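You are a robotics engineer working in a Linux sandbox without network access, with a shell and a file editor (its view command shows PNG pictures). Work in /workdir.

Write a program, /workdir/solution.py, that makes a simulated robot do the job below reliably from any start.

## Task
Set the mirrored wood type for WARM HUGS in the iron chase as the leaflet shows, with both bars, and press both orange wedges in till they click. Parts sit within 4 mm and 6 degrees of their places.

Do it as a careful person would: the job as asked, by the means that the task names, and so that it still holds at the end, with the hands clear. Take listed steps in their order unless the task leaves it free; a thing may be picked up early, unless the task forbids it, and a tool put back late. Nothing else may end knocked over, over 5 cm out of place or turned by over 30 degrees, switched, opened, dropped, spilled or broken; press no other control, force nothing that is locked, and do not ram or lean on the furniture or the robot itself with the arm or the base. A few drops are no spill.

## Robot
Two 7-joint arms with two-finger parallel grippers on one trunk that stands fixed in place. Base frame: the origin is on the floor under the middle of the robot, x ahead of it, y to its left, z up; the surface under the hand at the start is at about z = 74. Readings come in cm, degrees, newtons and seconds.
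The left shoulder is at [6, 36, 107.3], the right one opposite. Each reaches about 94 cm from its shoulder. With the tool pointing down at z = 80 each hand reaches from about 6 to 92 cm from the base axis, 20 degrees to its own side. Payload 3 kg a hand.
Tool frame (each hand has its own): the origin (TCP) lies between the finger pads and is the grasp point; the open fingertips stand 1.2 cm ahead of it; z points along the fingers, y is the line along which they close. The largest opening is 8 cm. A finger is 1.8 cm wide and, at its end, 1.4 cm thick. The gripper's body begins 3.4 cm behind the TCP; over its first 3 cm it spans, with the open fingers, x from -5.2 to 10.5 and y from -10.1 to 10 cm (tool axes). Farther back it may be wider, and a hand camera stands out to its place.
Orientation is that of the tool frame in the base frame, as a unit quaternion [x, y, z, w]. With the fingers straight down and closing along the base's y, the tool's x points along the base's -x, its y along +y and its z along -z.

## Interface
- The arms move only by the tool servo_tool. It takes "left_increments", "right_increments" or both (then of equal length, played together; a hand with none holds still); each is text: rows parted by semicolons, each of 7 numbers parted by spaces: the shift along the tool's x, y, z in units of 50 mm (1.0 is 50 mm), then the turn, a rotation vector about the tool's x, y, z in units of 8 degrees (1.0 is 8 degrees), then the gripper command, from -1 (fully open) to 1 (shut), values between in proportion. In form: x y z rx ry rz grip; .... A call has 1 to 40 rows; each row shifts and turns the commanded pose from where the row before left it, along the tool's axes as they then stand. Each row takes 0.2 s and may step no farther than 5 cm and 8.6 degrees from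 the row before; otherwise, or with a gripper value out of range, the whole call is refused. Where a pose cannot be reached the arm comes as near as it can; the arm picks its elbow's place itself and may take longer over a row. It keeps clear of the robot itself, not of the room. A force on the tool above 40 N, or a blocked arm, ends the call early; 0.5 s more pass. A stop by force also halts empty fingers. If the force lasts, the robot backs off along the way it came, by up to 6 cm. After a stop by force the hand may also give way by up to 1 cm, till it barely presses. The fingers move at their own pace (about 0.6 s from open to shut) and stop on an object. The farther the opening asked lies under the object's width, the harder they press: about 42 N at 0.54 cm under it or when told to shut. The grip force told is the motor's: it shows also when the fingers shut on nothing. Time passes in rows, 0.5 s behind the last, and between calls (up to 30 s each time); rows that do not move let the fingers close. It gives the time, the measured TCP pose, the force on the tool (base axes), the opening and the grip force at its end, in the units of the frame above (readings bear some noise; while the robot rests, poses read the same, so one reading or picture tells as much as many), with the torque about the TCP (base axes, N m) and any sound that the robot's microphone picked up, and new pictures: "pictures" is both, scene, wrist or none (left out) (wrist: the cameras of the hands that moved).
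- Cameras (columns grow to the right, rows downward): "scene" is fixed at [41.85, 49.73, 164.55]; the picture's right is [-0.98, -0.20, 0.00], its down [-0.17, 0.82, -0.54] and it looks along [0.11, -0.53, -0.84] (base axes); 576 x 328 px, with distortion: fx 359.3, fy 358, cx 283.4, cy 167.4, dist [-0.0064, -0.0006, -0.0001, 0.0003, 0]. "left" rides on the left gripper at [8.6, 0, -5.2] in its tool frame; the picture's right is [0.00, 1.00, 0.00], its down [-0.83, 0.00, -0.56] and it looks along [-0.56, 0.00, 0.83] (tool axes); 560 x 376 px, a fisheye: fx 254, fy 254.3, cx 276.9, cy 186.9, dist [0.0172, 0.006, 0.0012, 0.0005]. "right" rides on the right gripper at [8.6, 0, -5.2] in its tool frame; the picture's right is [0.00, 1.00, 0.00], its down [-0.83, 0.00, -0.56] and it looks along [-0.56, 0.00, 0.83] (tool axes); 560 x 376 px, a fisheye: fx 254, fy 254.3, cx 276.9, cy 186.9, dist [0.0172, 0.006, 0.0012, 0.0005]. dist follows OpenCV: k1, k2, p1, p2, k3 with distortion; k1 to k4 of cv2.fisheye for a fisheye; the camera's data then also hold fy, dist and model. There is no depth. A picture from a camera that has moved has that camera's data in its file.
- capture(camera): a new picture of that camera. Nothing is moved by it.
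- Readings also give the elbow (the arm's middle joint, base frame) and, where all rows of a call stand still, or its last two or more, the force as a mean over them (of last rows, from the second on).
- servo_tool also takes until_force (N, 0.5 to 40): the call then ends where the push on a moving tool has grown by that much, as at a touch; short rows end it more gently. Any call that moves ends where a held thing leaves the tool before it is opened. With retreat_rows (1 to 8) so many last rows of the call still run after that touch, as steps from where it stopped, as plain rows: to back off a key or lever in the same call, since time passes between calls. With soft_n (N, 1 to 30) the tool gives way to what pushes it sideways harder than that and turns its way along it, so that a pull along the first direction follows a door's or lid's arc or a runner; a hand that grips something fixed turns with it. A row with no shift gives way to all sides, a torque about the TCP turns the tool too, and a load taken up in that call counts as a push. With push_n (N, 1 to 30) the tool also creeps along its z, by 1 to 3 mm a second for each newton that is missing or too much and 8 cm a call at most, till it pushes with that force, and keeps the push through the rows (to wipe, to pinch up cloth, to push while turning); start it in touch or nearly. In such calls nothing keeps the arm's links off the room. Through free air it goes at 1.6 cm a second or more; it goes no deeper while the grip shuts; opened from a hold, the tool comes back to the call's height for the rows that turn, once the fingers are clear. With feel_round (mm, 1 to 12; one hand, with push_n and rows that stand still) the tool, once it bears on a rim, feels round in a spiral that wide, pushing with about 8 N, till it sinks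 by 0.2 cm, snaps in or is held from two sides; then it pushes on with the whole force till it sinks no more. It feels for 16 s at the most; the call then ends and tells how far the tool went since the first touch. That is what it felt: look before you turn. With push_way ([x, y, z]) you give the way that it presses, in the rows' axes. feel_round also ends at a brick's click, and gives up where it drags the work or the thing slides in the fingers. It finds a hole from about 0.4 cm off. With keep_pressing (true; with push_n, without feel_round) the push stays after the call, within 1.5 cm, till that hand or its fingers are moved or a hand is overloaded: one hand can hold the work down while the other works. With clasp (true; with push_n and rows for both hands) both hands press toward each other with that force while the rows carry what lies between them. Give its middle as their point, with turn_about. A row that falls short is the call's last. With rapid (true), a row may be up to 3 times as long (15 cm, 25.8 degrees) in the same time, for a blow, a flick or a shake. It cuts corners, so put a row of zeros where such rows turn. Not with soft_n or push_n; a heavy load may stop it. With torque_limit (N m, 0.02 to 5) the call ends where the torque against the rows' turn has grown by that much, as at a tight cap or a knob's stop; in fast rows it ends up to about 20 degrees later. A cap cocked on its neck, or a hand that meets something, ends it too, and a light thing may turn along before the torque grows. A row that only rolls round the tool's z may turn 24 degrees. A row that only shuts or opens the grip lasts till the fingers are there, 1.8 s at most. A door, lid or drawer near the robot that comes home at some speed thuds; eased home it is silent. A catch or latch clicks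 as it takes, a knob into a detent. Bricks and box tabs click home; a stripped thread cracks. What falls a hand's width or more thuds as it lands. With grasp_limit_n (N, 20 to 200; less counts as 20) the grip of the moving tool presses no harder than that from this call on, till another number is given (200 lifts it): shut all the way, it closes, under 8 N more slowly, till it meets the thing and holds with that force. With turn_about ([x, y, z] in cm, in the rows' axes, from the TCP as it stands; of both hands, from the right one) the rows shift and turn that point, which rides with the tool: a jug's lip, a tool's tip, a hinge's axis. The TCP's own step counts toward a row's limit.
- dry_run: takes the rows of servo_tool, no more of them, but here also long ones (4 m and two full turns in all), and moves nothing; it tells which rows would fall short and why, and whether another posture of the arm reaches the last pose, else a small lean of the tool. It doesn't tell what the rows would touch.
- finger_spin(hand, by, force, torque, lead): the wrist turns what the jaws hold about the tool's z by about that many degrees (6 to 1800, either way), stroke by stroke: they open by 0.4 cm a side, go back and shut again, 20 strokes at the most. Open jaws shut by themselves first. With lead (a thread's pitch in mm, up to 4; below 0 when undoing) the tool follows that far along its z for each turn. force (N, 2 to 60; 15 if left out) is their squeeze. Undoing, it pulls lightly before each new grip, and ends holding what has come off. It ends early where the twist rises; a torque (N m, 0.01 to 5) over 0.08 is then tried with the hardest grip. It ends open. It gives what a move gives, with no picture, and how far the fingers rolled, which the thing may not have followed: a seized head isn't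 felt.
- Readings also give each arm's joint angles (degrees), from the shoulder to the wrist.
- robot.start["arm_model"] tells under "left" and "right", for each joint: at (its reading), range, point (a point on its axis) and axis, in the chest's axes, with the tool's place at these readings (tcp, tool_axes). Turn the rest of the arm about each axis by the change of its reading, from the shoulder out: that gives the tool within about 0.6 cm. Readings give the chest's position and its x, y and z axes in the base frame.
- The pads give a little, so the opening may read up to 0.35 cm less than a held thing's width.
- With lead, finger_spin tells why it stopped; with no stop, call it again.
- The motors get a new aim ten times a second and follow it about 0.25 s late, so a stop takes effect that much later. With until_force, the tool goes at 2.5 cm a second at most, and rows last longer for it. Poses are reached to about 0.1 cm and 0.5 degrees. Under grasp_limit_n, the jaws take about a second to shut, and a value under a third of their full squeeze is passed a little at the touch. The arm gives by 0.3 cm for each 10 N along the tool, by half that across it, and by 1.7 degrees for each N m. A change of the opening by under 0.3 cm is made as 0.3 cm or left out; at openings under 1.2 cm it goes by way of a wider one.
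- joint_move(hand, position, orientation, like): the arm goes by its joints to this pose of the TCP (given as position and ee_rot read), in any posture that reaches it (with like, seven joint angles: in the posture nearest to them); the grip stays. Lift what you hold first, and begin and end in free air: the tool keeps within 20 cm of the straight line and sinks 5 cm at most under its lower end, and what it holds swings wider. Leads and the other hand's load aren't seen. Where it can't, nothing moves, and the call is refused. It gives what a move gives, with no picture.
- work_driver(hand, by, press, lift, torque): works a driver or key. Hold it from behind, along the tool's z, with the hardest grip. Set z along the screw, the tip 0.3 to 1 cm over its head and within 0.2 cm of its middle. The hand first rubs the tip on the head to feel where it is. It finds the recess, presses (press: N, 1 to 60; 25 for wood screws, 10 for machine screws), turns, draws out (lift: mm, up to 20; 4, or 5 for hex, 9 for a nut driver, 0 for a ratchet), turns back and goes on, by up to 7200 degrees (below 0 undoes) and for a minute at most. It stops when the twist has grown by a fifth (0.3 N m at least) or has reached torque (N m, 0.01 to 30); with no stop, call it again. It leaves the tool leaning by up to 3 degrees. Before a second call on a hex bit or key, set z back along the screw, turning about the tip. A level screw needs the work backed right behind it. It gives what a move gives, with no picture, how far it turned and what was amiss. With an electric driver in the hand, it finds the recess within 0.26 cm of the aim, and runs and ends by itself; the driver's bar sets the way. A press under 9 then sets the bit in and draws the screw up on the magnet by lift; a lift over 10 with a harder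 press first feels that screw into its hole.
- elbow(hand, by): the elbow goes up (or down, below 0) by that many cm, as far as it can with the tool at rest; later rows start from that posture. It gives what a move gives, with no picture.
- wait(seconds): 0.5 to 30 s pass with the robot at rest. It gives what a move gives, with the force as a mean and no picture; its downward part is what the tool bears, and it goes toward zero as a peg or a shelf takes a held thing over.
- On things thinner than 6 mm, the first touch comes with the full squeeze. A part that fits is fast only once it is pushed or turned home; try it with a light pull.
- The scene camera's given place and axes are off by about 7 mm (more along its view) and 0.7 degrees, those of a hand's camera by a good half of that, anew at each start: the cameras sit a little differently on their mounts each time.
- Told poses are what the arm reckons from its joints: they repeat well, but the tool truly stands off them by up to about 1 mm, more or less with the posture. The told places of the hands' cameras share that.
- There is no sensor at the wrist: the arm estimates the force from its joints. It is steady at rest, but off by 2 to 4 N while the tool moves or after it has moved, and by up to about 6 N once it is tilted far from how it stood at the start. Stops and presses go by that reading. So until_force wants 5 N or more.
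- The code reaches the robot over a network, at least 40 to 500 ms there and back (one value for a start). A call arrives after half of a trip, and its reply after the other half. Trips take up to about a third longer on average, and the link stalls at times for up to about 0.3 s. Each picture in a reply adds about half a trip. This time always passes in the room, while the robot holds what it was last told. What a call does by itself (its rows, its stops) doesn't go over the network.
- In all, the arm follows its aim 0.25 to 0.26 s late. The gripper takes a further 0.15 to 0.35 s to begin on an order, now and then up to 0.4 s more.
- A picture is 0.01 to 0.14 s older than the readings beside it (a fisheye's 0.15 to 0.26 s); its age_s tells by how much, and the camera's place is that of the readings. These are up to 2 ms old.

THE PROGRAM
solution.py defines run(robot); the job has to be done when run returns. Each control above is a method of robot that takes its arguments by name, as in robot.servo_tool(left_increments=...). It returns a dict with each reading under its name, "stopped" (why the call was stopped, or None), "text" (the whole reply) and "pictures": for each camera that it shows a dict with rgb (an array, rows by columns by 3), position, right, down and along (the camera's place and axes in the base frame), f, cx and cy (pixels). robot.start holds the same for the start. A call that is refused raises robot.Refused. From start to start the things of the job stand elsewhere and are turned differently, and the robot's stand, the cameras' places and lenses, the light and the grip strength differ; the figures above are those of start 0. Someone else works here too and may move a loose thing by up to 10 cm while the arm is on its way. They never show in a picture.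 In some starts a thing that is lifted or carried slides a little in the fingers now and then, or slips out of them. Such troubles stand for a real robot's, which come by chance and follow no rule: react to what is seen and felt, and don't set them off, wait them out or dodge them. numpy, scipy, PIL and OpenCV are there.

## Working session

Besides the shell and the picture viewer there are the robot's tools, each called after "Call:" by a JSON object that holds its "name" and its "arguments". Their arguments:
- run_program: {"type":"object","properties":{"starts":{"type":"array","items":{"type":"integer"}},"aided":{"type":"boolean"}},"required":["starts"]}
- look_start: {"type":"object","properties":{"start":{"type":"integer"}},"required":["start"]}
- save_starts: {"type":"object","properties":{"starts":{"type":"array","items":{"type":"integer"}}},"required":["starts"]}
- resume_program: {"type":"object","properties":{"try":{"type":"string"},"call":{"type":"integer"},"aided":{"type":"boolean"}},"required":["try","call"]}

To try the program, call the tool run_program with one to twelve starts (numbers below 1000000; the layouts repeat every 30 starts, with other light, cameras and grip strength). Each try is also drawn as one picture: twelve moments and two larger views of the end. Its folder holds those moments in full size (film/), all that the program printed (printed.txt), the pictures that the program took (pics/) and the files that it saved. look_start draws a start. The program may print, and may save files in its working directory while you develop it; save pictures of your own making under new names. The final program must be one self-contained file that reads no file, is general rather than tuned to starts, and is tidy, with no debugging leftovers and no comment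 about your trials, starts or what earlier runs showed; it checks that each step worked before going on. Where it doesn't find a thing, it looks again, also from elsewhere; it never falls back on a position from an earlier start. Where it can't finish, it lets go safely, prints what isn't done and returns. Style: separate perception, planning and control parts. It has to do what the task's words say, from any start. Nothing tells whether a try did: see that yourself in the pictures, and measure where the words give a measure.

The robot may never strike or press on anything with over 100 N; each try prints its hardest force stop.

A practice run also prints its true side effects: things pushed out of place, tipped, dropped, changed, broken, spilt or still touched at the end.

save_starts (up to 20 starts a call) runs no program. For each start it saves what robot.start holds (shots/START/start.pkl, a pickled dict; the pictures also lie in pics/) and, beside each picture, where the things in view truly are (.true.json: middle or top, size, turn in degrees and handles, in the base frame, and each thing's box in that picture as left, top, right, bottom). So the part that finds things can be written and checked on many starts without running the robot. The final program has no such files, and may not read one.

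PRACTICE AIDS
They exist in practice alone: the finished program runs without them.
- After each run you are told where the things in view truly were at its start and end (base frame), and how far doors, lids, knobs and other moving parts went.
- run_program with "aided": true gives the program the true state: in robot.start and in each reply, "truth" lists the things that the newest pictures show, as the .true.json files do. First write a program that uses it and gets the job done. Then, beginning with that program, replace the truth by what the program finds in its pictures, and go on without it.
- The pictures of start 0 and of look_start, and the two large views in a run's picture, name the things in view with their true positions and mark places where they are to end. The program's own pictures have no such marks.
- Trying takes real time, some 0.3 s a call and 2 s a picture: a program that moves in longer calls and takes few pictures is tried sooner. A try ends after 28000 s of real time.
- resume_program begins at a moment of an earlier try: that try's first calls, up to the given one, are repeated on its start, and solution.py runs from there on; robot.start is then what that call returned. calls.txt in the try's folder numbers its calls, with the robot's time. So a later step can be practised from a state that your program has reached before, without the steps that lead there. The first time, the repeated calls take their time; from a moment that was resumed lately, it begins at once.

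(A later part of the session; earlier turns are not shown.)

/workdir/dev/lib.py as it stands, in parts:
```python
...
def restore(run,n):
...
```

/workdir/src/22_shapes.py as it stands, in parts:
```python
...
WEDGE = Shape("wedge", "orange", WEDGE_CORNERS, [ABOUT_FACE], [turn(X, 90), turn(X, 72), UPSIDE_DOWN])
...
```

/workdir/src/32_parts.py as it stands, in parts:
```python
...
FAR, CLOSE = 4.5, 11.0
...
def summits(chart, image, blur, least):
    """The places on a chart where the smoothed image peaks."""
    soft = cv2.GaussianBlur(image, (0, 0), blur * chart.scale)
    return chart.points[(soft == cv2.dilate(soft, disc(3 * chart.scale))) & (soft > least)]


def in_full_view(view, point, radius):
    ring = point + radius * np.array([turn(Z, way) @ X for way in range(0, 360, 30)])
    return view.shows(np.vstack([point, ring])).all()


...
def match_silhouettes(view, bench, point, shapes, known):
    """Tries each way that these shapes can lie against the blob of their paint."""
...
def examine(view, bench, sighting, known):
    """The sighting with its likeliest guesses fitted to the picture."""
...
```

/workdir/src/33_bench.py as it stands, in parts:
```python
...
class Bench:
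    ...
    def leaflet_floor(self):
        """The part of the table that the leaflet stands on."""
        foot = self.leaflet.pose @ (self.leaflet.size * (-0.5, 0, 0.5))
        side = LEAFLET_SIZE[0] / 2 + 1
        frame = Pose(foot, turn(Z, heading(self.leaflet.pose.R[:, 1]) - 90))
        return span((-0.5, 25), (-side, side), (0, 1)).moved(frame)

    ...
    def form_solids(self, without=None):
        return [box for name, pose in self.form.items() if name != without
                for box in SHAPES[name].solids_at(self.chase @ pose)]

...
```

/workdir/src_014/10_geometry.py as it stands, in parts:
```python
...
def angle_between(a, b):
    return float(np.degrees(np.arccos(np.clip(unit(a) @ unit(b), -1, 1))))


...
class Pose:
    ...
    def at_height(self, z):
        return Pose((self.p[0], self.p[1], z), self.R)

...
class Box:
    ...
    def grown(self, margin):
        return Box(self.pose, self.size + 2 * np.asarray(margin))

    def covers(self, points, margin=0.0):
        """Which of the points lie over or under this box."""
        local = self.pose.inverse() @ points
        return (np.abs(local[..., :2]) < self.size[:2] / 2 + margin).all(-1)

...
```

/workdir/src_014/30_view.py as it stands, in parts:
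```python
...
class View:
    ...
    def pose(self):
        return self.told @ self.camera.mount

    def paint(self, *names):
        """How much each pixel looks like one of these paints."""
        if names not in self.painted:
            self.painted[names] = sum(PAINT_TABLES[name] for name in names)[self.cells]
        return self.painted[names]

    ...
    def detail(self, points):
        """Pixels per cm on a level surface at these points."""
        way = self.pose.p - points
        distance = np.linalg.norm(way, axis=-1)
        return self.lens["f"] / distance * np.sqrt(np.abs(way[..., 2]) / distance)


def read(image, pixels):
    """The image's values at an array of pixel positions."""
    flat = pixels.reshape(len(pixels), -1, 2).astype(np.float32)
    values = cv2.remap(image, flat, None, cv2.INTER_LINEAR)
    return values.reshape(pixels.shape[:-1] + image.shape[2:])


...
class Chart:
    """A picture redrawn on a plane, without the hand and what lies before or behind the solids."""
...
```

```bash
cd /workdir && cat src/60_job.py
```

```text
# =============================================================================
# The job
# =============================================================================

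TRIES_PER_PART = 14
HARDEST_PRESS = 33
MOST_WINDING = 45


class Job:
    def __init__(self, robot):
        self.sounds = []
        self.arms = {reach.side: Arm(robot, reach, self.sounds) for reach in REACHES}
        self.bench = self.arm = self.held = None

    # --- Getting about ---

    def use(self, reach):
        """Makes this the working arm; the other one gets out of the way."""
        if self.arm and self.arm.reach is not reach:
            self.park()
        self.arm = self.arms[reach.side]
        return self.arm

    def route(self, arm, goal):
        return plan_route(self.bench, arm.reach, arm.aim, goal, max(arm.asked, arm.opening), arm.load)

    def travel(self, goal, arm=None):
        arm = arm or self.arm
        way = self.route(arm, goal)
        if not way:
            raise Setback("there is no clear way")
        arm.move(*way, step=3.0 if arm.load else 4.5)

    def reachable(self, reach, goal, *onward):
        arm = self.use(reach)
        way = self.route(arm, goal)
        return bool(way) and arm.can_follow([*way, *onward])

    def park(self, arm=None):
        arm = arm or self.arm
        self.travel(arm.reach.park, arm)
        if arm.winding > MOST_WINDING / 3:
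            arm.unwind()

    def look_from(self, reach, pose):
        arm = self.use(reach)
        arm.asked = WIDEST
        if arm.winding > MOST_WINDING:
            self.park()
        self.travel(pose)
        return arm.look()

    # --- Learning the bench ---

    def first_look(self):
        """Finds the board, the chase and the leaflet from high up."""
        views = []
        for places in (((40, 22, 98), (60, 22, 103)), ((36, 16, 106), (54, 16, 108)), ((48, 34, 104),)):
            for arm in self.arms.values():
                arm.move(arm.reach.park)
            for arm in self.arms.values():
                for x, y, z in places:
                    arm.move(Pose((x, y * arm.reach.sign, z), upright(0)))
                    views.append(arm.look())
                arm.move(arm.reach.park)
            self.bench = find_bench(views, TABLE_HEIGHT)
            if self.bench:
                return views
        raise Setback("the board, the chase or the leaflet is not to be seen")

    def calibrate(self, reach, touch):
        """Learns how the camera sits from views of the chase, whose height is felt."""
        bench = self.bench
        views = [self.look_from(reach, pose) for pose in plan_calibration(bench, reach)]
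        if touch:
            bench.chase, _ = calibrate(views, bench.chase, 0.3)
            spot = Pose(bench.chase @ vec(0, 2 * reach.sign, TIP), upright(-90 * reach.sign))
            self.arm.asked = 3.0
            self.travel(spot.shifted(1.5 * Z))
            if not self.arm.feel(spot.shifted(-1.5 * Z), step=0.15, force=6):
                raise Setback("the chase's bed is not to be felt")
            bench.chase = bench.chase.at_height(self.arm.pose.p[2] - TIP - 0.05)
            self.arm.move(spot.shifted(5 * Z))
        chase, support = calibrate(views, bench.chase, 0.01)
        note("calibrated", reach.side, chase.p, support, self.arm.camera.mount.p, turn_vector(self.arm.camera.mount.R))  #dbg
        if support < 0.4:
            raise Setback("the views of the chase do not agree")
        bench.chase = chase

    def prepare(self):
        views = self.first_look()
        nearer = sorted(REACHES, key=lambda reach: np.linalg.norm(self.bench.chase.p - reach.shoulder))
        for reach in nearer:
            self.calibrate(reach, touch=reach is nearer[0])
        surveys = sorted(plan_surveys(self.bench), key=lambda survey: survey[0] is nearer[0])
        views += [self.look_from(*survey) for survey in surveys]
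        chase = self.bench.chase
        self.bench = find_bench(views, chase.p[2] - BED - BOARD) or self.bench
        self.bench.chase = chase
        for view in views:
            self.bench.notice(view)
        log_bench(self)  #dbg

    def search(self, name, near, again):
        for look in plan_search(self.bench, name, near, again):
            if self.reachable(*look):
                self.bench.notice(self.look_from(*look))
            if self.bench.sighting(name):
                return
        raise Setback(f"the {name} is not to be seen")

    def find_chase_again(self):
        """After it has been moved: looks from higher up."""
        arm, bench = self.arm, self.bench
        self.travel(Pose(bench.chase @ vec(-6, 0, 20), upright(0)))
        view = arm.look()
        bench.chase = find_chase([view], bench.board) or bench.chase
        if not bench.track_chase(view):
            raise Setback("the chase is not to be seen")

    def locate(self, name, again):
        """The part's pose as a close view shows it; after a setback, a view from another side."""
        bench, shape = self.bench, SHAPES[name]
        near = bench.chase.p
        for _ in range(4):
            if not bench.sighting(name):
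                self.search(name, near, again)
            pose = bench.sighting(name).guesses[shape][0][1]
            near, pick = pose.p, next(plan_picks(bench, name, pose), None)
            looks = (look for look in plan_looks(bench, shape, near, pick) if self.reachable(*look))
            choices = list(itertools.islice(looks, 1 + again % 4))
            if not choices:
                raise Setback(f"there is no close view of the {name}")
            earlier = bench.sightings[:]
            view = self.look_from(*choices[-1])
            bench.notice(view, sought=name)
            found = bench.sighting(name)
            log_sighting(name, found)  #dbg
            if found and found not in earlier:
                pose = found.guesses[shape][0][1]
                if found.detail > CLOSE + (0 if np.linalg.norm(pose.p - near) < 1.5 else 2):
                    return pose
        raise Setback(f"the {name} is not to be made out")

    # --- Handling a part ---

    def take(self, name, pick):
        arm = self.use(pick.reach)
        arm.asked = pick.opening
        self.travel(pick.tool.shifted(2.2 * Z))
        if arm.feel(pick.tool, step=0.4) > 0.25:
            raise Setback(f"the fingers met something at the {name}")
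        if not arm.clasp(pick.width, 1.5 if pick.purpose == "move" else 0.2):
            raise Setback(f"the fingers missed the {name}")
        self.bench.forget(name)
        self.hold(name, arm.pose.inverse() @ pick.tool @ pick.held)
        arm.move(arm.aim.at_height(self.bench.height + CARRY_HEIGHT), step=1.5)

    def hold(self, name, held):
        self.bench.in_hand, self.held = name, held
        self.arm.load = SHAPES[name].solids_at(held)

    def let_go(self, spare, lying):
        """Opens the fingers and lifts the hand off the part, which is expected to lie so."""
        arm, name = self.arm, self.bench.in_hand
        self.bench.in_hand = None
        self.bench.expect(name, lying)
        arm.release(spare)
        arm.move(arm.aim.shifted(1.5 * Z), arm.aim.at_height(max(arm.aim.p[2] + 2, lying.p[2] + 5.5)), step=1.0)

    def check_hold(self, view):
        """Measures how the part sits between the fingers; false if that is not to be made out."""
        name = self.bench.in_hand
        score, held = measure_held(view, SHAPES[name], self.held)
        log_hold(self, name, score, held)  #dbg
        made_out = score > LEAST_SCORE[SHAPES[name].kind] - 0.05
        if made_out:
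            self.hold(name, held)
            view.load = SHAPES[name].solids_at(view.tool @ held)
        return made_out

    def put_down(self, purpose="move"):
        """Leaves the held part on a free spot of the board."""
        arm, name = self.arm, self.bench.in_hand
        self.check_hold(arm.look())
        stops = itertools.chain.from_iterable(
            itertools.islice(plan_stopovers(self.bench, arm.reach, name, self.held, arm.aim, purpose, fussy), 8)
            for fussy in (True, False))
        goal, lying = next((stop for stop in stops if self.reachable(arm.reach, stop[0])), (None, None))
        if goal is None:
            raise Setback(f"there is no room for the {name}")
        self.travel(goal.shifted(2.5 * Z))
        arm.feel(goal.shifted(-0.05 * Z), step=0.25, force=6)
        self.let_go(0.8, lying)

    def roll_over(self):
        """A bar that lies on its side is passed to the other hand, which holds it upright."""
        giver, name = self.arm, self.bench.in_hand
        taker = next(arm for arm in self.arms.values() if arm is not giver)
        self.travel(plan_handover(self.bench, giver.reach, taker.reach, self.held)[0])
        self.check_hold(giver.look())
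        _, taking, held = plan_handover(self.bench, giver.reach, taker.reach, self.held)
        ready = taking @ Pose((2, 0, -5))
        try:
            taker.asked = BAR[1] + 2.4
            taker.move(ready.shifted(15 * taker.reach.sign * Y), ready)
            taker.move(taking @ Pose((0, 0, -2.5)), step=1.5)
            if taker.feel(taking, step=0.4) > 0.25 or not taker.clasp(BAR[1], 0.25):
                raise Setback(f"the other hand missed the {name}")
            giver.release(2.0)
            self.arm, giver, taker = taker, taker, giver
            self.hold(name, held)
        finally:
            taker.release(2.0)
            clear = taker.aim @ Pose((0, 0, -5))
            taker.move(clear, clear.shifted(15 * taker.reach.sign * Y), taker.reach.park, step=3.0)
        self.travel(Pose(giver.aim.p - 5 * Z, upright(-90 * giver.reach.sign)))
        self.put_down()

    def set_in_chase(self):
        arm, bench, name = self.arm, self.bench, self.bench.in_hand
        for attempt in range(len(WEDGE_TRIALS) if name in WEDGES else 3):
            above = plan_setting(bench, arm.reach, name, self.held, attempt)[0][1]
            square = bench.chase.R @ PLACES[name].R @ setting_axes(arm.reach, name).T
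            self.travel(Pose(above.p, square).at_height(bench.height + CARRY_HEIGHT))
            view = arm.look()
            if not self.check_hold(view) or not sits_well(arm.reach, name, self.held):
                raise Setback(f"the {name} sits badly in the fingers")
            if not bench.track_chase(view):
                self.find_chase_again()
            elif self.bring_home(plan_setting(bench, arm.reach, name, self.held, attempt)):
                pose = arm.pose @ self.held
                self.let_go(0.5, pose)
                return self.slide_home(name, pose) if name in BARS else self.check_setting(name)
            else:
                arm.move(arm.aim.at_height(bench.height + CARRY_HEIGHT), step=1.0)
        raise Setback(f"the {name} does not go in")

    def bring_home(self, legs):
        """False if the part lands on something on its way down."""
        arm = self.arm
        arm.move(legs[0][1], step=1.0)
        for kind, goal in legs[1:]:
            if kind == "push":
                arm.push(goal, step=0.1)
            elif arm.feel(goal, step=0.25) > 0.3:
                return False
        if legs[-1][0] == "push":
            arm.push(Pose(arm.pose.p, arm.aim.R), step=0.1)
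        return True

    def slide_home(self, name, pose):
        arm, clear = self.arm, self.bench.chase.p[2] + 5
        arm.asked = 0.0
        for start, stop in plan_strokes(self.bench, arm.reach, name, pose):
            arm.move(start.at_height(arm.aim.p[2]), start.at_height(clear - 0.5), step=3.0)
            if arm.feel(start, step=0.4) > 0.25:
                raise Setback(f"the fingers met something beside the {name}")
            arm.push(stop, step=0.1)
            away = stop.shifted(0.5 * unit(start.p - stop.p))
            arm.move(away, away.at_height(clear), step=0.5)
        self.check_setting(name)

    def check_setting(self, name):
        """Looks whether the part just let go lies at its place."""
        arm, bench, shape = self.arm, self.bench, SHAPES[name]
        place = bench.chase @ PLACES[name]
        arm.asked = WIDEST
        arm.move(Pose(place.p + 9 * Z + X, upright(0)) if name in BARS else arm.aim.at_height(place.p[2] + 6.5))
        view = arm.look()
        bench.track_chase(view)
        score, pose = measure(view, bench, shape, bench.chase @ PLACES[name], bench.form_solids())
        log_setting(bench, name, score, pose)  #dbg
        if score < LEAST_SCORE[shape.kind] + 0.1 or not bench.seat(name, pose):
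            raise Setback(f"the {name} is not at its place yet")

    def advance(self, name, again):
        """Takes the part one step on: into the chase, or to where and how it can be set from."""
        pose = self.locate(name, again)
        if self.bench.seat(name, pose):
            return None
        if self.bench.needs_sliding(name, pose) and again % 4 < 3:
            return self.slide_home(name, pose)
        for pick in itertools.islice(plan_picks(self.bench, name, pose), 12):
            home = self.bench.chase @ PLACES[name] @ pick.held.inverse()
            onward = [pose.shifted(5 * Z) for pose in (pick.tool, home)] + [home] if pick.purpose == "set" else []
            if self.reachable(pick.reach, pick.tool, *onward):
                break
        else:
            raise Setback(f"there is no way to take the {name}")
        note("PICK", name, pick.reach.side, pick.purpose, pick.tool.p, lean_and_yaw(pick.tool.R), pick.cost)  #dbg
        if pick.purpose == "move":
            self.bench.awkward.append((name, pose))
        self.take(name, pick)
        if pick.purpose == "set":
            self.set_in_chase()
        elif pick.purpose == "roll":
            self.roll_over()
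        else:
            self.put_down(pick.purpose)

    def recover(self):
        """Gets the hand empty and clear."""
        arm, bench, name = self.arm, self.bench, self.bench.in_hand
        if name and arm.opening > arm.asked + 0.3:
            arm.held_width = arm.opening
            try:
                return self.put_down()
            except Setback:
                if arm.opening > arm.asked + 0.3:
                    arm.held_width = None
                    arm.feel(arm.aim.at_height(bench.height + TIP + 0.3), step=0.4, force=6)
        if bench.in_hand:
            pose = arm.pose @ self.held
            self.let_go(1.0, SHAPES[name].resting(pose.p, SHAPES[name].levelled(pose.R), bench.ground(pose.p)))
        else:
            arm.release(0.6)
            arm.move(arm.aim.at_height(max(arm.aim.p[2], bench.height + TRAVEL_HEIGHT)), step=1.5)

    def set_parts(self, names, tries):
        """Sets the parts in this order."""
        setbacks = 0
        while name := next((name for name in names if name not in self.bench.form), None):
            tries[name] += 1
            if tries[name] > TRIES_PER_PART:
                raise Setback(f"the {name} could not be set")
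            try:
                self.advance(name, setbacks)
                setbacks = 0
            except Setback as setback:
                print(f"{name}: {setback}")
                note("SETBACK", name, setback)  #dbg
                setbacks += 1
                self.recover()

    def inspect(self):
        """Looks over the form from above; a part that is not at its place counts as loose again."""
        bench = self.bench
        reach = min(REACHES, key=lambda reach: np.linalg.norm(bench.chase.p - reach.shoulder))
        view = self.look_from(reach, Pose(bench.chase @ vec(3, 0, 12), upright(0)))
        bench.track_chase(view)
        for name in [name for name in bench.form if name not in BARS]:
            expected = bench.chase @ bench.form.pop(name)
            score, pose = measure(view, bench, SHAPES[name], expected, bench.form_solids())
            log_setting(bench, name, score, pose)  #dbg
            if score < LEAST_SCORE[SHAPES[name].kind] or not bench.seat(name, pose):
                bench.expect(name, pose)

    def press(self, name):
        """Presses the wedge with the shut fingers, a little harder each time, until it clicks."""
        bench = self.bench
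        head = Pose(bench.chase @ (bench.form[name].p + (WEDGE.size[2] / 2 + TIP) * Z - 0.1 * X),
                    bench.chase.R @ upright(0))
        arm = self.use(min(REACHES, key=lambda reach: reach.strain(head) + 2 * (reach is not self.arm.reach)))
        arm.asked = 0.0
        self.travel(head.shifted(1.5 * Z))
        arm.move(head.shifted(0.4 * Z), step=0.5)
        rest, heard = arm.force[2], self.sounds.count("snap")
        while (self.sounds.count("snap") == heard and arm.force[2] - rest < HARDEST_PRESS
               and arm.aim.p[2] > head.p[2] - 1.6):
            arm.push(arm.aim.shifted(-0.08 * Z), step=0.1)
        note("PRESSED", name, arm.force, arm.pose.p - head.p, self.sounds)  #dbg
        arm.push(head.shifted(0.3 * Z), step=0.04)
        arm.move(head.shifted(4 * Z), step=1.0)

    def clicked(self):
        return self.sounds.count("snap") - self.sounds.count("pop")

    def work(self):
        self.prepare()
        tries = dict.fromkeys(PLACES, 0)
        for names in (list(PLACES)[:-len(WEDGES)], list(PLACES)):
            while not all(name in self.bench.form for name in names):
                self.set_parts(names, tries)
                self.inspect()
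        for name in WEDGES * 3:
            if self.clicked() < len(WEDGES):
                self.press(name)
        self.inspect()

    def undone(self):
        form = self.bench.form if self.bench else {}
        jobs = [f"the {name} is not set" for name in PLACES if name not in form]
        return jobs + ["the wedges have not both clicked"] * (self.clicked() < len(WEDGES))

    def finish(self):
        if self.bench and self.arm:
            self.recover()
            self.park()


def run(robot):
    job = Job(robot)
    for step in (job.work, job.finish):
        try:
            step()
        except (Setback, robot.Refused) as trouble:
            print("Stopped:", trouble)
    print("Not done: " + "; ".join(job.undone()) if job.undone() else "The form is set and locked.")
```

```bash
cd /workdir && cat dev/lib.py dev/t_lost.py dev/lg.sh dev/build.py; ls runs | tail -30; ls dev; df -h /workdir | tail -1
```

```text
import glob,pickle,sys,time,os
sys.path.insert(0,'/workdir/dev')
for _f in sorted(glob.glob('/workdir/src/*.py')): exec(compile(open(_f).read(),_f,'exec'))
from cam import load,save
np.set_printoptions(suppress=True,linewidth=200,precision=2)
def getview(f,cams):
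    d=load(f); pic,p,R,T=d[:4]; op=d[4] if len(d)>4 else 8
    side='left' if 'left' in f.split('/')[-1] else 'right'
    tool=Pose(p,R); v=View(pic,cams[side],tool,hand_solids(tool,op)); v.truth=T; return v
def alltruth(s):
    T={}
    for t in [t for f in glob.glob(f'/workdir/runs/011_start{s}/survey*.pkl') for t in load(f)[3]]:
        T[t['name']+(str(round(t['centre'][0]/2))+str(round(t['centre'][1]/2)) if 'wedge' in t['name'] else '')]=t
    return T
def draw(v,items,scale=2,gain=1.4):
    im=cv2.resize(np.clip(v.lens['rgb']*gain,0,255).astype(np.uint8),None,fx=scale,fy=scale,interpolation=cv2.INTER_CUBIC)
    for P,c in items:
        for q in v.project(P).reshape(-1,2): cv2.circle(im,tuple(np.round((q+.5)*scale-.5).astype(int).tolist()),1,c,-1)
    return im
TN={'heart block':'heart','snowflake block':'snowflake','fir block':'fir','brown reglet bar':'reglet','blue foot stick':'foot stick',**{f'letter {c.lower()} block':c for c in 'MRAWSGUH'}}
def getcams(s):
    cams={'left':Camera(),'right':Camera()}
    for k in cams:
        f=f'/workdir/tmp/mount_{s}_{k}.pkl'
        if os.path.exists(f): cams[k].mount=Pose(*load(f))
    return cams
def crop(v,p,items,r=60,scale=3,gain=1.4):
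    im=draw(v,items,scale,gain); c=((v.project(p)+.5)*scale).astype(int); im=np.pad(im,((r*scale,)*2,(r*scale,)*2,(0,0)))
    c=np.clip(c,0,[im.shape[1]-2*r*scale,im.shape[0]-2*r*scale])
    return im[c[1]:c[1]+2*r*scale,c[0]:c[0]+2*r*scale].copy()
def sheet(tiles,n):
    tiles=list(tiles); tiles+=[tiles[0]*0]*(-len(tiles)%n)
    return np.vstack([np.hstack(tiles[i:i+n]) for i in range(0,len(tiles),n)])
def getbench(s):
    cams=getcams(s)
    V=[getview(f,cams) for f in sorted(glob.glob(f'/workdir/runs/011_start{s}/survey*.pkl'))]
    b=find_board(V,74.6); return cams,V,Bench(find_table(V,b),b,find_chase(V,b),find_leaflet(V[2:4],b))

def restore(run,n):
    f=glob.glob(f'/workdir/runs/{run}/v{n:03d}_*.pkl')[0]; pic,p,R,T,op,m,S=load(f)
    cam=Camera(); cam.mount=Pose(*m); tool=Pose(p,R); v=View(pic,cam,tool,hand_solids(tool,op)); v.truth=T; v.opening=op
    if not S: return v,None
    bx=lambda k: Box(Pose(*S[k][:2]),S[k][2])
    B=Bench(bx('table'),bx('board'),Pose(*S['chase']),bx('leaflet')); B.form={n:Pose(*q) for n,q in S['form'].items()}; B.in_hand=S['hand']
    for name,sh,p,R,sc,de in S['loose']:
        s=Sighting({SHAPES[sh]:[(sc,Pose(p,R))]},de); s.name=name; B.sightings.append(s)
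    if S.get('held'): v.held=Pose(*S['held']); v.load=SHAPES[B.in_hand].solids_at(tool@v.held) if B.in_hand else []
    return v,B
def edgepts(v,pose,edges,solids=()):
    P=pose@edges[:,:3]; ray=unit(v.pose.p-P); f=np.maximum((ray*(edges[:,6:9]@pose.R.T)).sum(1),(ray*(edges[:,9:12]@pose.R.T)).sum(1))
    return P[(f>0)&v.shows(P,solids)]
def nviews(run): return len(glob.glob(f'/workdir/runs/{run}/v*.pkl'))
exec(open('/workdir/dev/lib.py').read())
run,key,idx=sys.argv[1],sys.argv[2],vec(*map(float,sys.argv[3].split(','))); ns=eval(sys.argv[4])
tiles=[]
for n in ns:
    v,B=restore(run,n)
    if B is None or not v.shows(idx[None])[0]: continue
    names=[k for k in PLACES if k not in B.form and k!=B.in_hand]
    shape=SHAPES[key]
    F=sight_parts(v,B,list(dict.fromkeys(SHAPES[k] for k in names)),[shape] if shape.loops else [])
    near=[s for s in F if np.linalg.norm(s.pose.p-idx)<3]
    print(n,'detail %.1f'%v.detail(idx),'full',in_full_view(v,idx,2.3),'leaf',B.leaflet_floor().covers(idx),'table',B.table.covers(idx),[([k for k in SHAPES if SHAPES[k] is s.shape][0],round(float(s.score),2),s.pose.p,round(angle_between(s.pose.R[:,2],Z))) for s in near],'known',[(s.name,round(float(s.score),2)) for s in B.sightings if np.linalg.norm(s.pose.p-idx)<3])
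    tiles.append(crop(v,idx,[(edgepts(v,s.pose,s.shape.edges),(0,255,0)) for s in near],r=50,scale=3))
save('a',sheet(tiles[:10],5))
#!/bin/bash
grep -v '    \. ' /workdir/runs/$1/log.txt | grep -v ' view ' | cut -c1-${2:-190}
import glob,sys
final=len(sys.argv)>1
t=''.join(open(f).read() for f in sorted(glob.glob('/workdir/src/*.py')) if not (final and 'debug' in f))
if final: t=''.join(l for l in t.splitlines(True) if '#dbg' not in l)
compile(t,'solution','exec'); open('/workdir/solution.py','w').write(t); print(len(t.splitlines()),'lines')
011_start22
011_start24
011_start25
011_start29
011_start4
011_start5
011_start9
012_start3
012_start9
013_start0
013_start3
013_start4
013_start9
014_start0
014_start11
014_start16
014_start2
014_start22
014_start25
014_start29
014_start5
015_start29
016_start0
016_start1
016_start11
016_start16
016_start2
016_start22
016_start29
016_start7
base.py
build.py
cam.py
collect.py
ctl0.py
fitlab.py
lg.sh
lib.py
mkglyphs.py
t_avg.py
t_cal.py
t_cal2.py
t_chase.py
t_colour.py
t_fix.py
t_glyph.py
t_hold.py
t_lost.py
t_near.py
t_paint.py
t_part.py
t_plan.py
t_poly.py
t_show.py
t_sight.py
t_x.py
/dev/vda        252G  4.2G   77G   6% /
```

```bash
cd /workdir && grep -n -v '   \. ' runs/016_start1/log.txt | cut -c1-200 | sed -n '95,175p'
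```

```text
290: 341.2 view 49 left
291: 341.2 chase [-0.05 -0.09 -0.  ] -0.13 0.92
292: 341.2 SET snowflake 0.95 [-0.18 -0.29  0.  ] [ 0.1  -0.05  2.72] vs truth [ 0.   -0.07 -0.05] yaw -0.4 tilt 0/0
297: 349.5 view 50 right
298: 349.5 SIGHT S 1.01 15.58 [ 68.72 -22.99  75.65] -171.68 0.00 vs truth [ 0.02  0.01 -0.05] yaw 0.3 tilt 0/0 [1.01, 0.97]
299: 349.5 PICK S right set [ 68.72 -22.99  77.25] ([-0. -0.  0.] 8.32) 2.46
306: 361.4 view 51 right
307: 361.4 HOLD S 0.96 [ 0.08  0.03 -0.07] [0.11 1.15 0.11] vs truth [ 0.02 -0.08  0.01] yaw -0.6 tilt 1/1
308: 361.4 chase [-0.03  0.07 -0.02] 0.14 0.87
317: 373.0 view 52 right
318: 373.0 chase [ 0.01  0.   -0.01] 0.13 0.77
319: 373.0 SET S 0.97 [-0.01 -0.09  0.  ] [ 0.01 -0.05 -0.65] vs truth [ 0.02  0.04 -0.08] yaw 0.5 tilt 0/0
324: 382.0 view 53 left
325: 382.0 SIGHT G 1.01 16.08 [70.77 30.59 75.65] -21.26 0.01 vs truth [ 0.07 -0.01 -0.05] yaw -0.3 tilt 0/0 [1.01]
326: 382.0 PICK G left set [70.77 30.59 77.25] ([-0.01 -0.01  0.  ] -21.26) 0.14
333: 391.8 view 54 left
334: 391.8 HOLD G 0.91 [-0.02 -0.01 -0.05] [-0.04 -0.21 -0.05] vs truth [ 0.01 -0.1   0.01] yaw 0.2 tilt 0/0
335: 391.8 chase [0.03 0.02 0.03] 0.06 0.86
344: 402.7 view 55 left
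345: 402.7 chase [-0.02  0.02  0.02] -0.05 0.88
346: 402.7 SET G 0.92 [-0.04 -0.32  0.  ] [ 0.09 -0.05 -0.46] vs truth [ 0.02 -0.04 -0.03] yaw -0.5 tilt 0/0
349: 407.5 view 56 left
350: 407.5 SIGHT U 1.00 16.14 [66.33 -9.93 75.65] 49.61 0.02 vs truth [ 0.03 -0.03 -0.05] yaw 0.6 tilt 0/0 [1.0]
351: 407.5 PICK U left set [66.33 -9.93 77.25] ([ 0.02 -0.01  0.  ] 49.61) 6.16
358: 419.5 view 57 left
359: 419.5 HOLD U 0.90 [-0.07 -0.01 -0.03] [-0.06  0.39  0.09] vs truth [ 0.07 -0.11  0.05] yaw 0.2 tilt 0/0
360: 419.5 chase [ 0.01 -0.06  0.  ] -0.04 0.95
369: 430.8 view 58 left
370: 430.8 chase [ 0.    0.04 -0.02] -0.03 0.87
371: 430.8 SET U 0.91 [-0.08 -0.1  -0.  ] [ 0.08 -0.08 -0.13] vs truth [-0.01 -0.03 -0.05] yaw 0.8 tilt 0/0
374: 434.8 view 59 left
375: 434.8 SIGHT H 0.96 16.18 [50.03 43.04 75.66] -90.45 0.00 vs truth [ 0.03 -0.06 -0.04] yaw -0.5 tilt 0/0 [0.96, 0.96]
376: 434.8 PICK H left set [50.03 43.04 77.26] ([-0. -0.  0.] -90.45) 0.00
383: 445.8 view 60 left
384: 445.8 HOLD H 0.90 [ 0.04  0.01 -0.05] [-0.1   0.01  0.05] vs truth [ 0.07 -0.1   0.08] yaw 0.2 tilt 0/0
385: 445.8 chase [-0.   -0.03  0.01] -0.02 0.91
394: 456.9 view 61 left
395: 456.9 chase [-0.    0.02 -0.02] -0.03 0.93
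396: 456.9 SET H 0.85 [-0.08  0.   -0.  ] [ 0.02 -0.09 -0.4 ] vs truth [-0.   -0.04 -0.05] yaw -0.4 tilt 0/0
400: 463.8 view 62 right
401: 463.8 SIGHT fir 1.01 14.99 [ 69.77 -28.85  75.48] 151.65 14.11 vs truth [-0.03 -0.05 -0.02] yaw 0.7 tilt 14/14 [1.01]
402: 463.8 PICK fir right set [ 69.73 -29.23  77.03] ([14.04 -1.36  0.  ] -28.98) 0.52
409: 475.1 view 63 right
410: 475.1 HOLD fir 0.72 [0.03 0.02 0.25] [0.02 2.29 0.09] vs truth [ 0.01 -0.03  0.  ] yaw -0.2 tilt 2/1
411: 475.1 chase [-0.05 -0.04  0.01] 0.16 0.85
422: 488.3 view 64 right
423: 488.3 chase [-0.01 -0.01 -0.01] 0.08 0.80
424: 488.3 SET fir 0.89 [-0.02 -0.06  0.  ] [-0.03 -0.1  -1.18] vs truth [ 0.01 -0.1  -0.05] yaw -0.1 tilt 0/0
427: 491.8 view 65 right
428: 491.8 SIGHT foot stick 0.93 13.79 [ 54.16 -26.61  75.45] 51.36 0.00 vs truth [ 0.06 -0.01  0.05] yaw 0.4 tilt 0/0 [0.93, 0.28]
429: 491.8 PICK foot stick right set [ 54.16 -26.61  76.85] ([ 0. -0.  0.] 51.36) 1.67
436: 502.3 view 66 right
437: 502.3 HOLD foot stick 0.87 [0.05 0.02 0.02] [ 0.12 -0.19 -0.08] vs truth [-0.01 -0.   -0.03] yaw 0.1 tilt 0/0
438: 502.3 chase [ 0.03  0.05 -0.01] 0.09 0.58
453: 529.1 view 67 right
454: 529.1 chase [-0.   -0.01  0.01] 0.24 0.65
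455: 529.1 SET foot stick 0.84 [-0.03 -0.01 -0.  ] [-0.04 -0.11  0.02] vs truth [ 0.02 -0.04  0.05] yaw 0.3 tilt 0/0
459: 537.6 view 68 left
460: 537.6 chase [ 0.03  0.03 -0.03] 0.19 0.88
461: 537.6 SET heart 0.98 [ 0.02 -0.    0.  ] [-0.04 -0.12 -0.47] vs truth [ 0.07  0.04 -0.09] yaw -0.3 tilt 0/0
462: 537.6 SET M 0.92 [ 0.01 -0.02  0.  ] [-0.03 -0.12 -0.16] vs truth [ 0.07  0.02 -0.09] yaw 0.0 tilt 0/0
463: 537.6 SET R 0.93 [ 0.   -0.03  0.01] [-0.04 -0.13 -0.5 ] vs truth [ 0.07  0.   -0.09] yaw -0.3 tilt 0/0
464: 537.6 SET A 0.95 [-0.01 -0.05  0.01] [-0.04 -0.13 -0.14] vs truth [ 0.07 -0.01 -0.09] yaw 0.0 tilt 0/0
465: 537.6 SET W 0.97 [-0.03 -0.08  0.02] [-0.05 -0.14 -0.29] vs truth [ 0.07 -0.04 -0.08] yaw -0.1 tilt 0/0
466: 537.6 SET snowflake 0.91 [-0.02  0.05 -0.01] [-0.04 -0.13 -0.42] vs truth [ 0.03  0.07 -0.09] yaw -0.2 tilt 0/0
467: 537.6 SET S 0.92 [ 0.    0.02 -0.01] [-0.04 -0.12 -0.47] vs truth [ 0.07 -0.01 -0.09] yaw -0.3 tilt 0/0
468: 537.6 SET G 0.91 [-0.02  0.   -0.  ] [-0.04 -0.12 -0.5 ] vs truth [ 0.05 -0.03 -0.09] yaw -0.3 tilt 0/0
469: 537.6 SET U 0.89 [-0.04 -0.   -0.  ] [-0.04 -0.12 -0.7 ] vs truth [ 0.03 -0.03 -0.09] yaw -0.5 tilt 0/0
470: 537.6 SET H 0.91 [-0.04 -0.04  0.  ] [-0.04 -0.12 -0.3 ] vs truth [ 0.05 -0.07 -0.09] yaw -0.1 tilt 0/0
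471: 537.6 SET fir 0.99 [-0.04 -0.14  0.  ] [-0.04 -0.13 -0.39] vs truth [ 0.05 -0.12 -0.09] yaw -0.2 tilt 0/0
475: 545.4 view 69 right
476: 545.4 SIGHT left wedge 0.86 15.63 [36.51 -9.27 74.77] 104.01 87.49 vs truth [ 0.01 -0.07  0.07] yaw 0.0 tilt 87/90 [0.86, 0.83, 0.77, 0.77, 0.77]
477: 545.4 PICK left wedge right move [36.17 -9.36 75.71] ([  4.54 -16.92   0.  ] 13.96) 53.00
483: 554.2 view 70 right
484: 554.2 HOLD left wedge 0.79 [0.03 0.02 0.01] [ 0.19  1.2  -0.12] vs truth [ 0.07 -0.09  0.05] yaw 0.1 tilt 89/90
493: 576.0 view 71 right
494: 576.0 SIGHT left wedge 0.92 15.65 [43.7  -2.15 75.31] 90.07 90.00 vs truth [ 0.   -0.05  0.01] yaw 0.1 tilt 90/90 [0.92, 0.66, 0.66, 0.65, 0.65]
495: 576.0 PICK left wedge right tip [44.62 -2.15 76.23] ([-0.07 50.    0.  ] 0.08) 0.00
501: 583.9 view 72 right
502: 583.9 HOLD left wedge 0.85 [ 0.09 -0.02 -0.08] [-0.2   3.28  0.16] vs truth [ 0.   -0.01  0.13] yaw -0.0 tilt 93/90
511: 604.9 view 73 left
```

```bash
cd /workdir && grep -v '   \. ' runs/016_start1/log.txt | cut -c1-200 | sed -n '175,230p'; cat > dev/t_w.py <<'EOF'
exec(open('/workdir/dev/lib.py').read())
run=sys.argv[1]
for n in eval(sys.argv[2]):
    v,B=restore(run,n)
    print(n,[(t['name'],t['centre'],t['tilt']) for t in v.truth if 'wedge' in t['name']])
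    known=B.form_solids(); masks=[b.grown(0.1) for b in known]
    chart=Chart(v,B.table.pose.at_height(B.height+2),B.table.size[:2]/2,3,masks)
    useful=(v.detail(chart.points)>FAR)&~B.leaflet_floor().covers(chart.points); chart.open&=useful
    for p in summits(chart,chart(v.paint('orange')),0.8,0.25):
        s=match_silhouettes(v,B,p,[WEDGE],masks)
        s.detail=float(v.detail(s.pose.p))
        e=examine(v,B,s,known)
        print('  ',p,in_full_view(v,p,2),'%.2f'%s.score,s.pose.p,'-> %.2f'%e.score,e.pose.p,round(angle_between(e.pose.R[:,2],Z)))
EOF
python dev/t_w.py 016_start1 '[73,74,78,84]'
```

```text
 604.9 view 73 left
 604.9 SIGHT left wedge 0.82 11.54 [50.33  7.24 75.3 ] -55.93 90.00 vs truth [ 0.03 -0.06  0.  ] yaw -0.9 tilt 90/90 [0.82, 0.61, 0.57, 0.57, 0.53]
 610.6 view 74 left
 610.6 SIGHT left wedge none
 622.8 view 75 right
 628.3 view 76 left
 631.2 view 77 left
 631.2 SIGHT left wedge 0.75 7.21 [46.09  3.68 75.6 ] 84.00 180.00 vs truth [ 0.39 -0.12 -0.  ] yaw -6.0 tilt 180/0 [0.75, 0.75, 0.73, 0.72, 0.69]
 634.0 view 78 left
 634.0 SIGHT left wedge none
 634.0 SETBACK left wedge the left wedge is not to be made out
 639.3 view 79 left
 645.8 view 80 right
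 652.0 view 81 left
 658.1 view 82 left
 658.1 SIGHT left wedge 0.83 16.60 [50.33  7.3  75.31] -55.77 90.01 vs truth [ 0.03 -0.    0.01] yaw -0.8 tilt 90/90 [0.83, 0.67, 0.65, 0.59, 0.59]
 658.1 PICK left wedge left move [50.33  7.3  76.31] ([-0.   -0.01  0.  ] -145.77) 50.00
 664.8 SETBACK left wedge the fingers met something at the left wedge
 677.9 view 83 left
 677.9 SIGHT left wedge 0.91 18.32 [45.7   3.73 75.6 ] 90.40 0.00 vs truth [ 0.   -0.07  0.  ] yaw 0.4 tilt 0/0 [0.91, 0.91, 0.62, 0.62, 0.51]
 683.7 view 84 left
 683.7 SIGHT left wedge none
 692.0 view 85 right
 697.4 view 86 left
 704.1 view 87 left
 704.1 SIGHT left wedge 0.94 16.51 [45.68  3.69 75.6 ] -89.93 0.00 vs truth [-0.02 -0.11  0.  ] yaw 0.1 tilt 0/0 [0.94, 0.94, 0.67, 0.67, 0.6]
 704.1 PICK left wedge left set [45.68  3.69 77.15] ([-0. -0.  0.] 0.07) 0.00
 718.1 view 88 left
 718.1 HOLD left wedge 0.68 [-0.    0.03 -0.12] [-0.02 -0.34 -0.03] vs truth [0.01 0.03 0.05] yaw 0.1 tilt 0/0
 718.1 chase [ 0.03 -0.03  0.03] 0.04 0.84
 726.4 view 89 left
 726.4 chase [ 0.01 -0.03 -0.01] -0.02 0.87
 726.4 SET left wedge 0.76 [ 0.07 -0.09  0.02] [ 0.   -3.37  0.23] vs truth [ 0.19 -0.08 -0.08] yaw 0.2 tilt 3/0
 732.3 view 90 left
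 732.3 SIGHT right wedge 0.84 16.05 [50.31  7.31 75.31] -55.78 90.00 vs truth [0.01 0.01 0.01] yaw -0.8 tilt 90/90 [0.84, 0.67, 0.65, 0.65, 0.64]
 732.3 PICK right wedge left move [50.31  7.31 76.31] ([-0.  0.  0.] -145.78) 50.00
 739.7 view 91 left
 739.7 HOLD right wedge 0.67 [ 0.03 -0.02 -0.11] [-0.11 -0.02  0.04] vs truth [0.03 0.01 0.07] yaw 0.2 tilt 90/90
 753.3 view 92 left
 753.3 SIGHT right wedge 0.94 15.93 [43.82  7.73 75.31] 90.60 90.00 vs truth [ 0.02 -0.07  0.01] yaw 0.6 tilt 90/90 [0.94, 0.71, 0.67, 0.67, 0.65]
 753.3 PICK right wedge left tip [44.74  7.74 76.23] ([-0.52 50.    0.  ] 0.60) 0.00
 762.0 view 93 left
 762.0 HOLD right wedge 0.84 [0.02 0.02 0.  ] [-0.04  3.79  0.02] vs truth [-0.02 -0.08 -0.02] yaw 0.6 tilt 94/90
 783.8 view 94 left
 783.8 SIGHT right wedge 0.91 16.05 [47.76  7.74 75.6 ] -90.09 0.00 vs truth [ 0.06 -0.06  0.  ] yaw -0.1 tilt 0/0 [0.91, 0.91, 0.69, 0.69, 0.6]
 783.8 PICK right wedge left set [47.76  7.74 77.15] ([-0. -0.  0.] -0.09) 0.00
 792.3 view 95 left
 792.3 HOLD right wedge 0.67 [ 0.03  0.01 -0.12] [ 0.15 -0.35 -0.1 ] vs truth [-0.03  0.01  0.14] yaw 0.0 tilt 0/0
 792.3 chase [-0.04  0.06 -0.  ] 0.36 0.74
 800.8 view 96 left
 800.8 chase [-0.02 -0.   -0.  ] 0.22 0.79
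 800.8 SET right wedge 0.77 [0.03 0.14 0.04] [ 0.99 -2.48 -0.16] vs truth [ 0.11 -0.01 -0.06] yaw 1.1 tilt 3/0
 804.1 view 97 left
 804.1 chase [ 0.   -0.02 -0.02] -0.04 0.86
 804.1 SET heart 0.98 [-0.01  0.01  0.01] [ 0.04 -0.15  0.14] vs truth [ 0.06  0.01 -0.08] yaw 0.1 tilt 0/0
 804.1 SET M 0.94 [ 0.   -0.    0.01] [ 0.04 -0.15  0.09] vs truth [ 0.07  0.   -0.08] yaw 0.1 tilt 0/0
73 [('orange quoin wedge', [50.3, 7.3, 75.3], 90), ('orange quoin wedge', [45.7, 3.8, 75.6], 0)]
   [45.46  4.42 76.  ] True 0.27 [47.29  4.91 75.6 ] -> 0.26 [47.11  4.74 75.3 ] 72
   [49.46  7.08 76.  ] True 0.31 [48.5   6.25 75.6 ] -> 0.21 [49.41  6.9  75.3 ] 90
74 [('orange quoin wedge', [50.3, 7.3, 75.3], 90), ('orange quoin wedge', [45.7, 3.8, 75.6], 0)]
   [45.79  3.75 76.  ] True 0.25 [47.83  4.78 75.6 ] -> 0.09 [47.69  4.8  75.6 ] 180
   [50.46  7.42 76.  ] True 0.24 [48.8   6.22 75.3 ] -> 0.17 [49.43  6.3  75.6 ] 180
78 [('orange quoin wedge', [50.3, 7.3, 75.3], 90), ('orange quoin wedge', [45.7, 3.8, 75.6], 0)]
   [45.46  4.08 76.  ] True 0.28 [47.33  4.69 75.3 ] -> 0.22 [47.17  4.6  75.3 ] 90
   [49.79  7.08 76.  ] True 0.34 [48.83  6.41 75.6 ] -> 0.23 [49.58  6.91 75.3 ] 72
84 [('orange quoin wedge', [50.3, 7.3, 75.3], 90), ('orange quoin wedge', [45.7, 3.8, 75.6], 0)]
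   [45.79  3.75 76.  ] True 0.27 [47.55  5.02 75.3 ] -> 0.26 [47.18  5.01 75.3 ] 90
   [49.79  6.75 76.  ] True 0.33 [48.33  5.98 75.6 ] -> 0.19 [48.91  5.98 75.6 ] 0
```

```bash
cd /workdir && awk '/PICK reglet/{f=1} f{print} /SIGHT snowflake/{if(f)exit}' runs/016_start11/log.txt | cut -c1-210 | head -70
```

```text
 289.1 PICK reglet left set [50.46 30.88 76.82] ([ 0.  0. -0.] -18.60) 0.14
 291.6    . l [50.46 30.88 79.02] [-0.01 -0.06 -0.03] 0.4 F [-2.9 -1.   1.7] w 3.00 J -11/19/14 E 37/134    
 293.4    . l [50.46 30.88 76.82] [-0.05 -0.04 -0.01] 0.4 F [-0.3 -0.6  2.7] w 3.00 J -8/23/11 E 37/133 8   
 294.6    . l [50.46 30.88 76.82] [-0.04 -0.05  0.  ] 0.4 F [-0.2 -0.5  2.6] w 1.15 J -8/23/11 E 37/133    
 295.8    . l [50.46 30.88 80.97] [-0.02  0.01 -0.04] 0.5 F [ 1.4 -0.4  0.1] w 1.15 J -13/16/17 E 37/135    
 298.4    . l [71.25 13.72 80.97] [ 0.04 -0.02  0.06] 0.3 F [-0.4 -0.6  0.2] w 1.15 J -4/48/27 E 34/122    
 299.2    . l [71.28 13.7  81.02] [-0.01  0.05  0.03] 0.4 F [ 0.5 -0.9 -0.6] w 1.15 J -4/48/27 E 34/122    
 299.2 view 44 left
 299.2 HOLD reglet 0.54 [-0.12 -0.05 -0.  ] [-0.09 -0.65 -0.4 ] vs truth [-0.02  2.29 -0.05] yaw 0.5 tilt 1/1
 299.2 chase [0.   0.03 0.02] 0.15 0.87
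 300.5    . l [71.3  13.85 80.21] [0.04 0.06 0.09] 0.3 F [-0.5 -0.8 -0.4] w 1.15 J -3/49/26 E 34/122    
 302.5    . l [71.3  13.85 78.66] [ 0.   -0.01 -0.02] 0.4 F [-1.   1.   0.5] w 1.15 J -3/51/26 E 34/121 8   
 303.7    . l [71.3  13.85 78.66] [ 0.   -0.01 -0.02] 0.4 F [-0.9  1.   0.7] w 1.63 J -3/51/26 E 34/121    
 305.4    . l [71.3  13.85 82.74] [-0.03  0.   -0.04] 0.4 F [ 0.1 -0.1 -0.3] w 1.63 J -5/47/29 E 34/123    
 307.2    . l [70.34 23.   79.47] [-0.03 -0.01  0.02] 0.4 F [-0.7 -1.7  0.7] w 0.00 J -13/45/27 E 38/124    
 308.6    . l [70.34 23.   78.03] [-0.03  0.01 -0.01] 0.4 F [ 0.6 -1.3  0.5] w 0.00 J -13/47/26 E 38/123 8   
 312.6    . l [70.34 21.47 78.04] [ 0.06 -0.04 -0.04] 0.4 F [-0.6  0.2 -0.2] w 0.00 J -11/47/26 E 38/123    
 314.2    . l [70.34 21.97 79.97] [ 0.02  0.02 -0.05] 0.4 F [-1.6 -0.3 -1.5] w 0.00 J -13/45/27 E 38/124    
 315.8    . l [68.71 13.11 79.47] [ 0.04 -0.15  0.  ] 0.4 F [-2.4 -0.1  1.5] w 0.00 J -4/47/27 E 34/123    
 317.9    . l [68.71 13.11 76.47] [ 0.03 -0.07 -0.04] 0.4 F [ 0.2 -0.5  0.5] w 0.00 J -3/50/25 E 34/121 8   
 320.9    . l [69.8  13.11 76.47] [-0.16 -0.06 -0.01] 0.4 F [-6.  -0.2  2.2] w 0.00 J -3/51/25 E 34/121    
 323.3    . l [69.3  13.11 79.97] [ 0.06 -0.02 -0.02] 0.4 F [ 1.  -0.6 -0.2] w 0.00 J -4/47/27 E 34/123    
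 326.1    . l [72.72 13.11 84.82] [ 0.07  0.05 -0.08] 0.7 F [0.5 1.1 0.4] w 7.99 J 8/43/12 E 30/124    
 326.9    . l [72.74 13.13 84.79] [ 0.04  0.   -0.03] 0.4 F [0.  0.9 0.1] w 7.99 J 8/43/12 E 30/124    
 326.9 view 45 left
 326.9 chase [ 0.13 -0.02 -0.02] 0.10 0.80
 326.9 SET reglet 0.74 [ 0.29 -0.14  0.  ] [0.17 0.02 2.56] vs truth [ 0.33  1.45 -0.7 ] yaw 2.7 tilt 0/5
 326.9 SETBACK reglet the reglet is not at its place yet
 328.0    . l [72.74 13.13 84.79] [ 0.04  0.   -0.04] 0.4 F [0.  0.9 0.1] w 7.99 J 8/43/12 E 30/124    
 328.8    . l [72.74 13.13 84.79] [ 0.04  0.   -0.04] 0.4 F [0.1 0.9 0.1] w 7.99 J 8/43/12 E 30/124    
 332.6    . l [71.31 13.7  86.74] [ 0.04  0.03 -0.01] 0.2 F [-0.9  0.5 -0.3] w 7.99 J -9/44/34 E 36/125    
 333.4    . l [71.32 13.71 86.74] [ 0.04 -0.02  0.02] 0.3 F [-0.6  0.3  0.2] w 7.99 J -9/44/34 E 36/125    
 333.4 view 46 left
 333.4 SIGHT reglet 0.79 11.33 [71.63 10.1  75.8 ] 88.81 0.01 vs truth [-0.17 -1.4  -0.7 ] yaw -1.2 tilt 0/5 [0.79, 0.74]
 336.4    . l [71.63 10.1  85.3 ] [0.03 0.03 0.01] 0.4 F [0.8 0.2 1.1] w 7.99 J -2/47/29 E 33/123    
 337.2    . l [71.64 10.11 85.3 ] [ 0.   -0.06  0.01] 0.3 F [0.5 0.  0.3] w 7.99 J -2/47/30 E 33/123    
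 337.2 view 47 left
 337.2 SIGHT reglet 0.80 13.70 [71.81 10.09 75.88] 89.47 5.49 vs truth [ 0.01 -1.41 -0.62] yaw -0.5 tilt 5/5 [0.8, 0.73]
 337.2 SETBACK reglet there is no way to take the reglet
 339.7    . l [71.64 10.11 85.3 ] [ 0.   -0.06  0.01] 0.3 F [0.6 0.1 0.3] w 7.99 J -2/47/30 E 33/123    
 340.5    . l [71.64 10.11 85.3 ] [ 0.   -0.07  0.01] 0.3 F [0.6 0.1 0.3] w 7.99 J -2/47/30 E 33/123    
 343.2    . l [71.81 10.09 85.38] [ 0.06 -0.02  0.01] 0.6 F [ 0.3 -1.9  1.1] w 7.99 J 6/44/18 E 30/124    
 344.0    . l [71.82 10.08 85.38] [-0.   -0.03  0.02] 0.4 F [ 0.1 -1.8  1.2] w 7.99 J 6/44/18 E 30/124    
 344.0 view 48 left
 344.0 SIGHT reglet 0.84 13.97 [72.13 11.57 75.8 ] 92.22 0.01 vs truth [ 0.33  0.07 -0.7 ] yaw 2.2 tilt 0/5 [0.84, 0.49]
 347.7    . l [70.96  2.28 79.45] [ 0.01 -0.1   0.02] 0.2 F [ 0.1  0.3 -0.5] w 0.00 J 7/57/26 E 28/118    
 349.1    . l [70.96  2.28 78.08] [0.06 0.   0.06] 0.2 F [-0.2  0.2  0.7] w 0.00 J 8/58/26 E 28/117 8   
 354.9    . l [70.96  4.74 78.07] [-0.01  0.06  0.07] 0.2 F [ 0.4 -0.8 -0.8] w 0.00 J 5/56/26 E 29/118    
 356.5    . l [70.96  4.24 79.95] [-0.01  0.04  0.09] 0.2 F [ 0.9 -0.9 -1.3] w 0.00 J 5/55/26 E 29/119    
 358.0    . l [69.25 13.09 79.45] [-0.07  0.01 -0.01] 0.2 F [ 0.5 -1.7  0.8] w 0.00 J -3/47/26 E 34/123    
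 360.2    . l [69.25 13.09 76.45] [-0.01 -0.02  0.02] 0.2 F [ 0.3 -0.2 -0.3] w 0.00 J -3/51/26 E 34/121 8   
 362.4    . l [69.93 13.09 76.45] [-0.04  0.01  0.04] 0.2 F [ 0.9 -0.5 -3.1] w 0.00 J -3/52/26 E 34/120    
 364.8    . l [69.43 13.09 79.95] [-0.04  0.    0.06] 0.2 F [ 0.5 -1.6  0. ] w 0.00 J -4/47/28 E 34/123    
 367.6    . l [72.85 13.09 84.8 ] [-0.02  0.04  0.04] 0.5 F [-0.6 -1.2 -1.4] w 7.99 J 9/43/11 E 29/124    
 368.4    . l [72.84 13.1  84.81] [-0.    0.04  0.03] 0.2 F [ 0.  -1.3 -0.9] w 7.99 J 9/43/11 E 29/124    
 368.4 view 49 left
 368.4 chase [ 0.01 -0.02 -0.01] 0.22 0.81
 368.4 SET reglet 0.76 [0.   0.   0.01] [ 0.16 -0.03 -0.03] vs truth [ 0.06 -0.02 -0.  ] yaw 0.2 tilt 0/0
 371.4    . l [61.17 48.71 82.12] [-0.1   0.01 -0.06] 0.3 F [ 0.2 -0.8 -0.4] w 7.99 J -26/27/12 E 43/131    
 372.2    . l [61.08 48.72 82.07] [-0.01  0.   -0.03] 0.3 F [ 0.3 -0.5 -1.3] w 7.99 J -26/27/12 E 43/131    
 372.2 view 50 left
 372.2 SIGHT snowflake 0.93 15.28 [61.2  48.62 75.62] 163.91 0.01 vs truth [ 0.    0.02 -0.08] yaw -0.1 tilt 0/0 [0.93, 0.93, 0.84, 0.84, 0.84]
```

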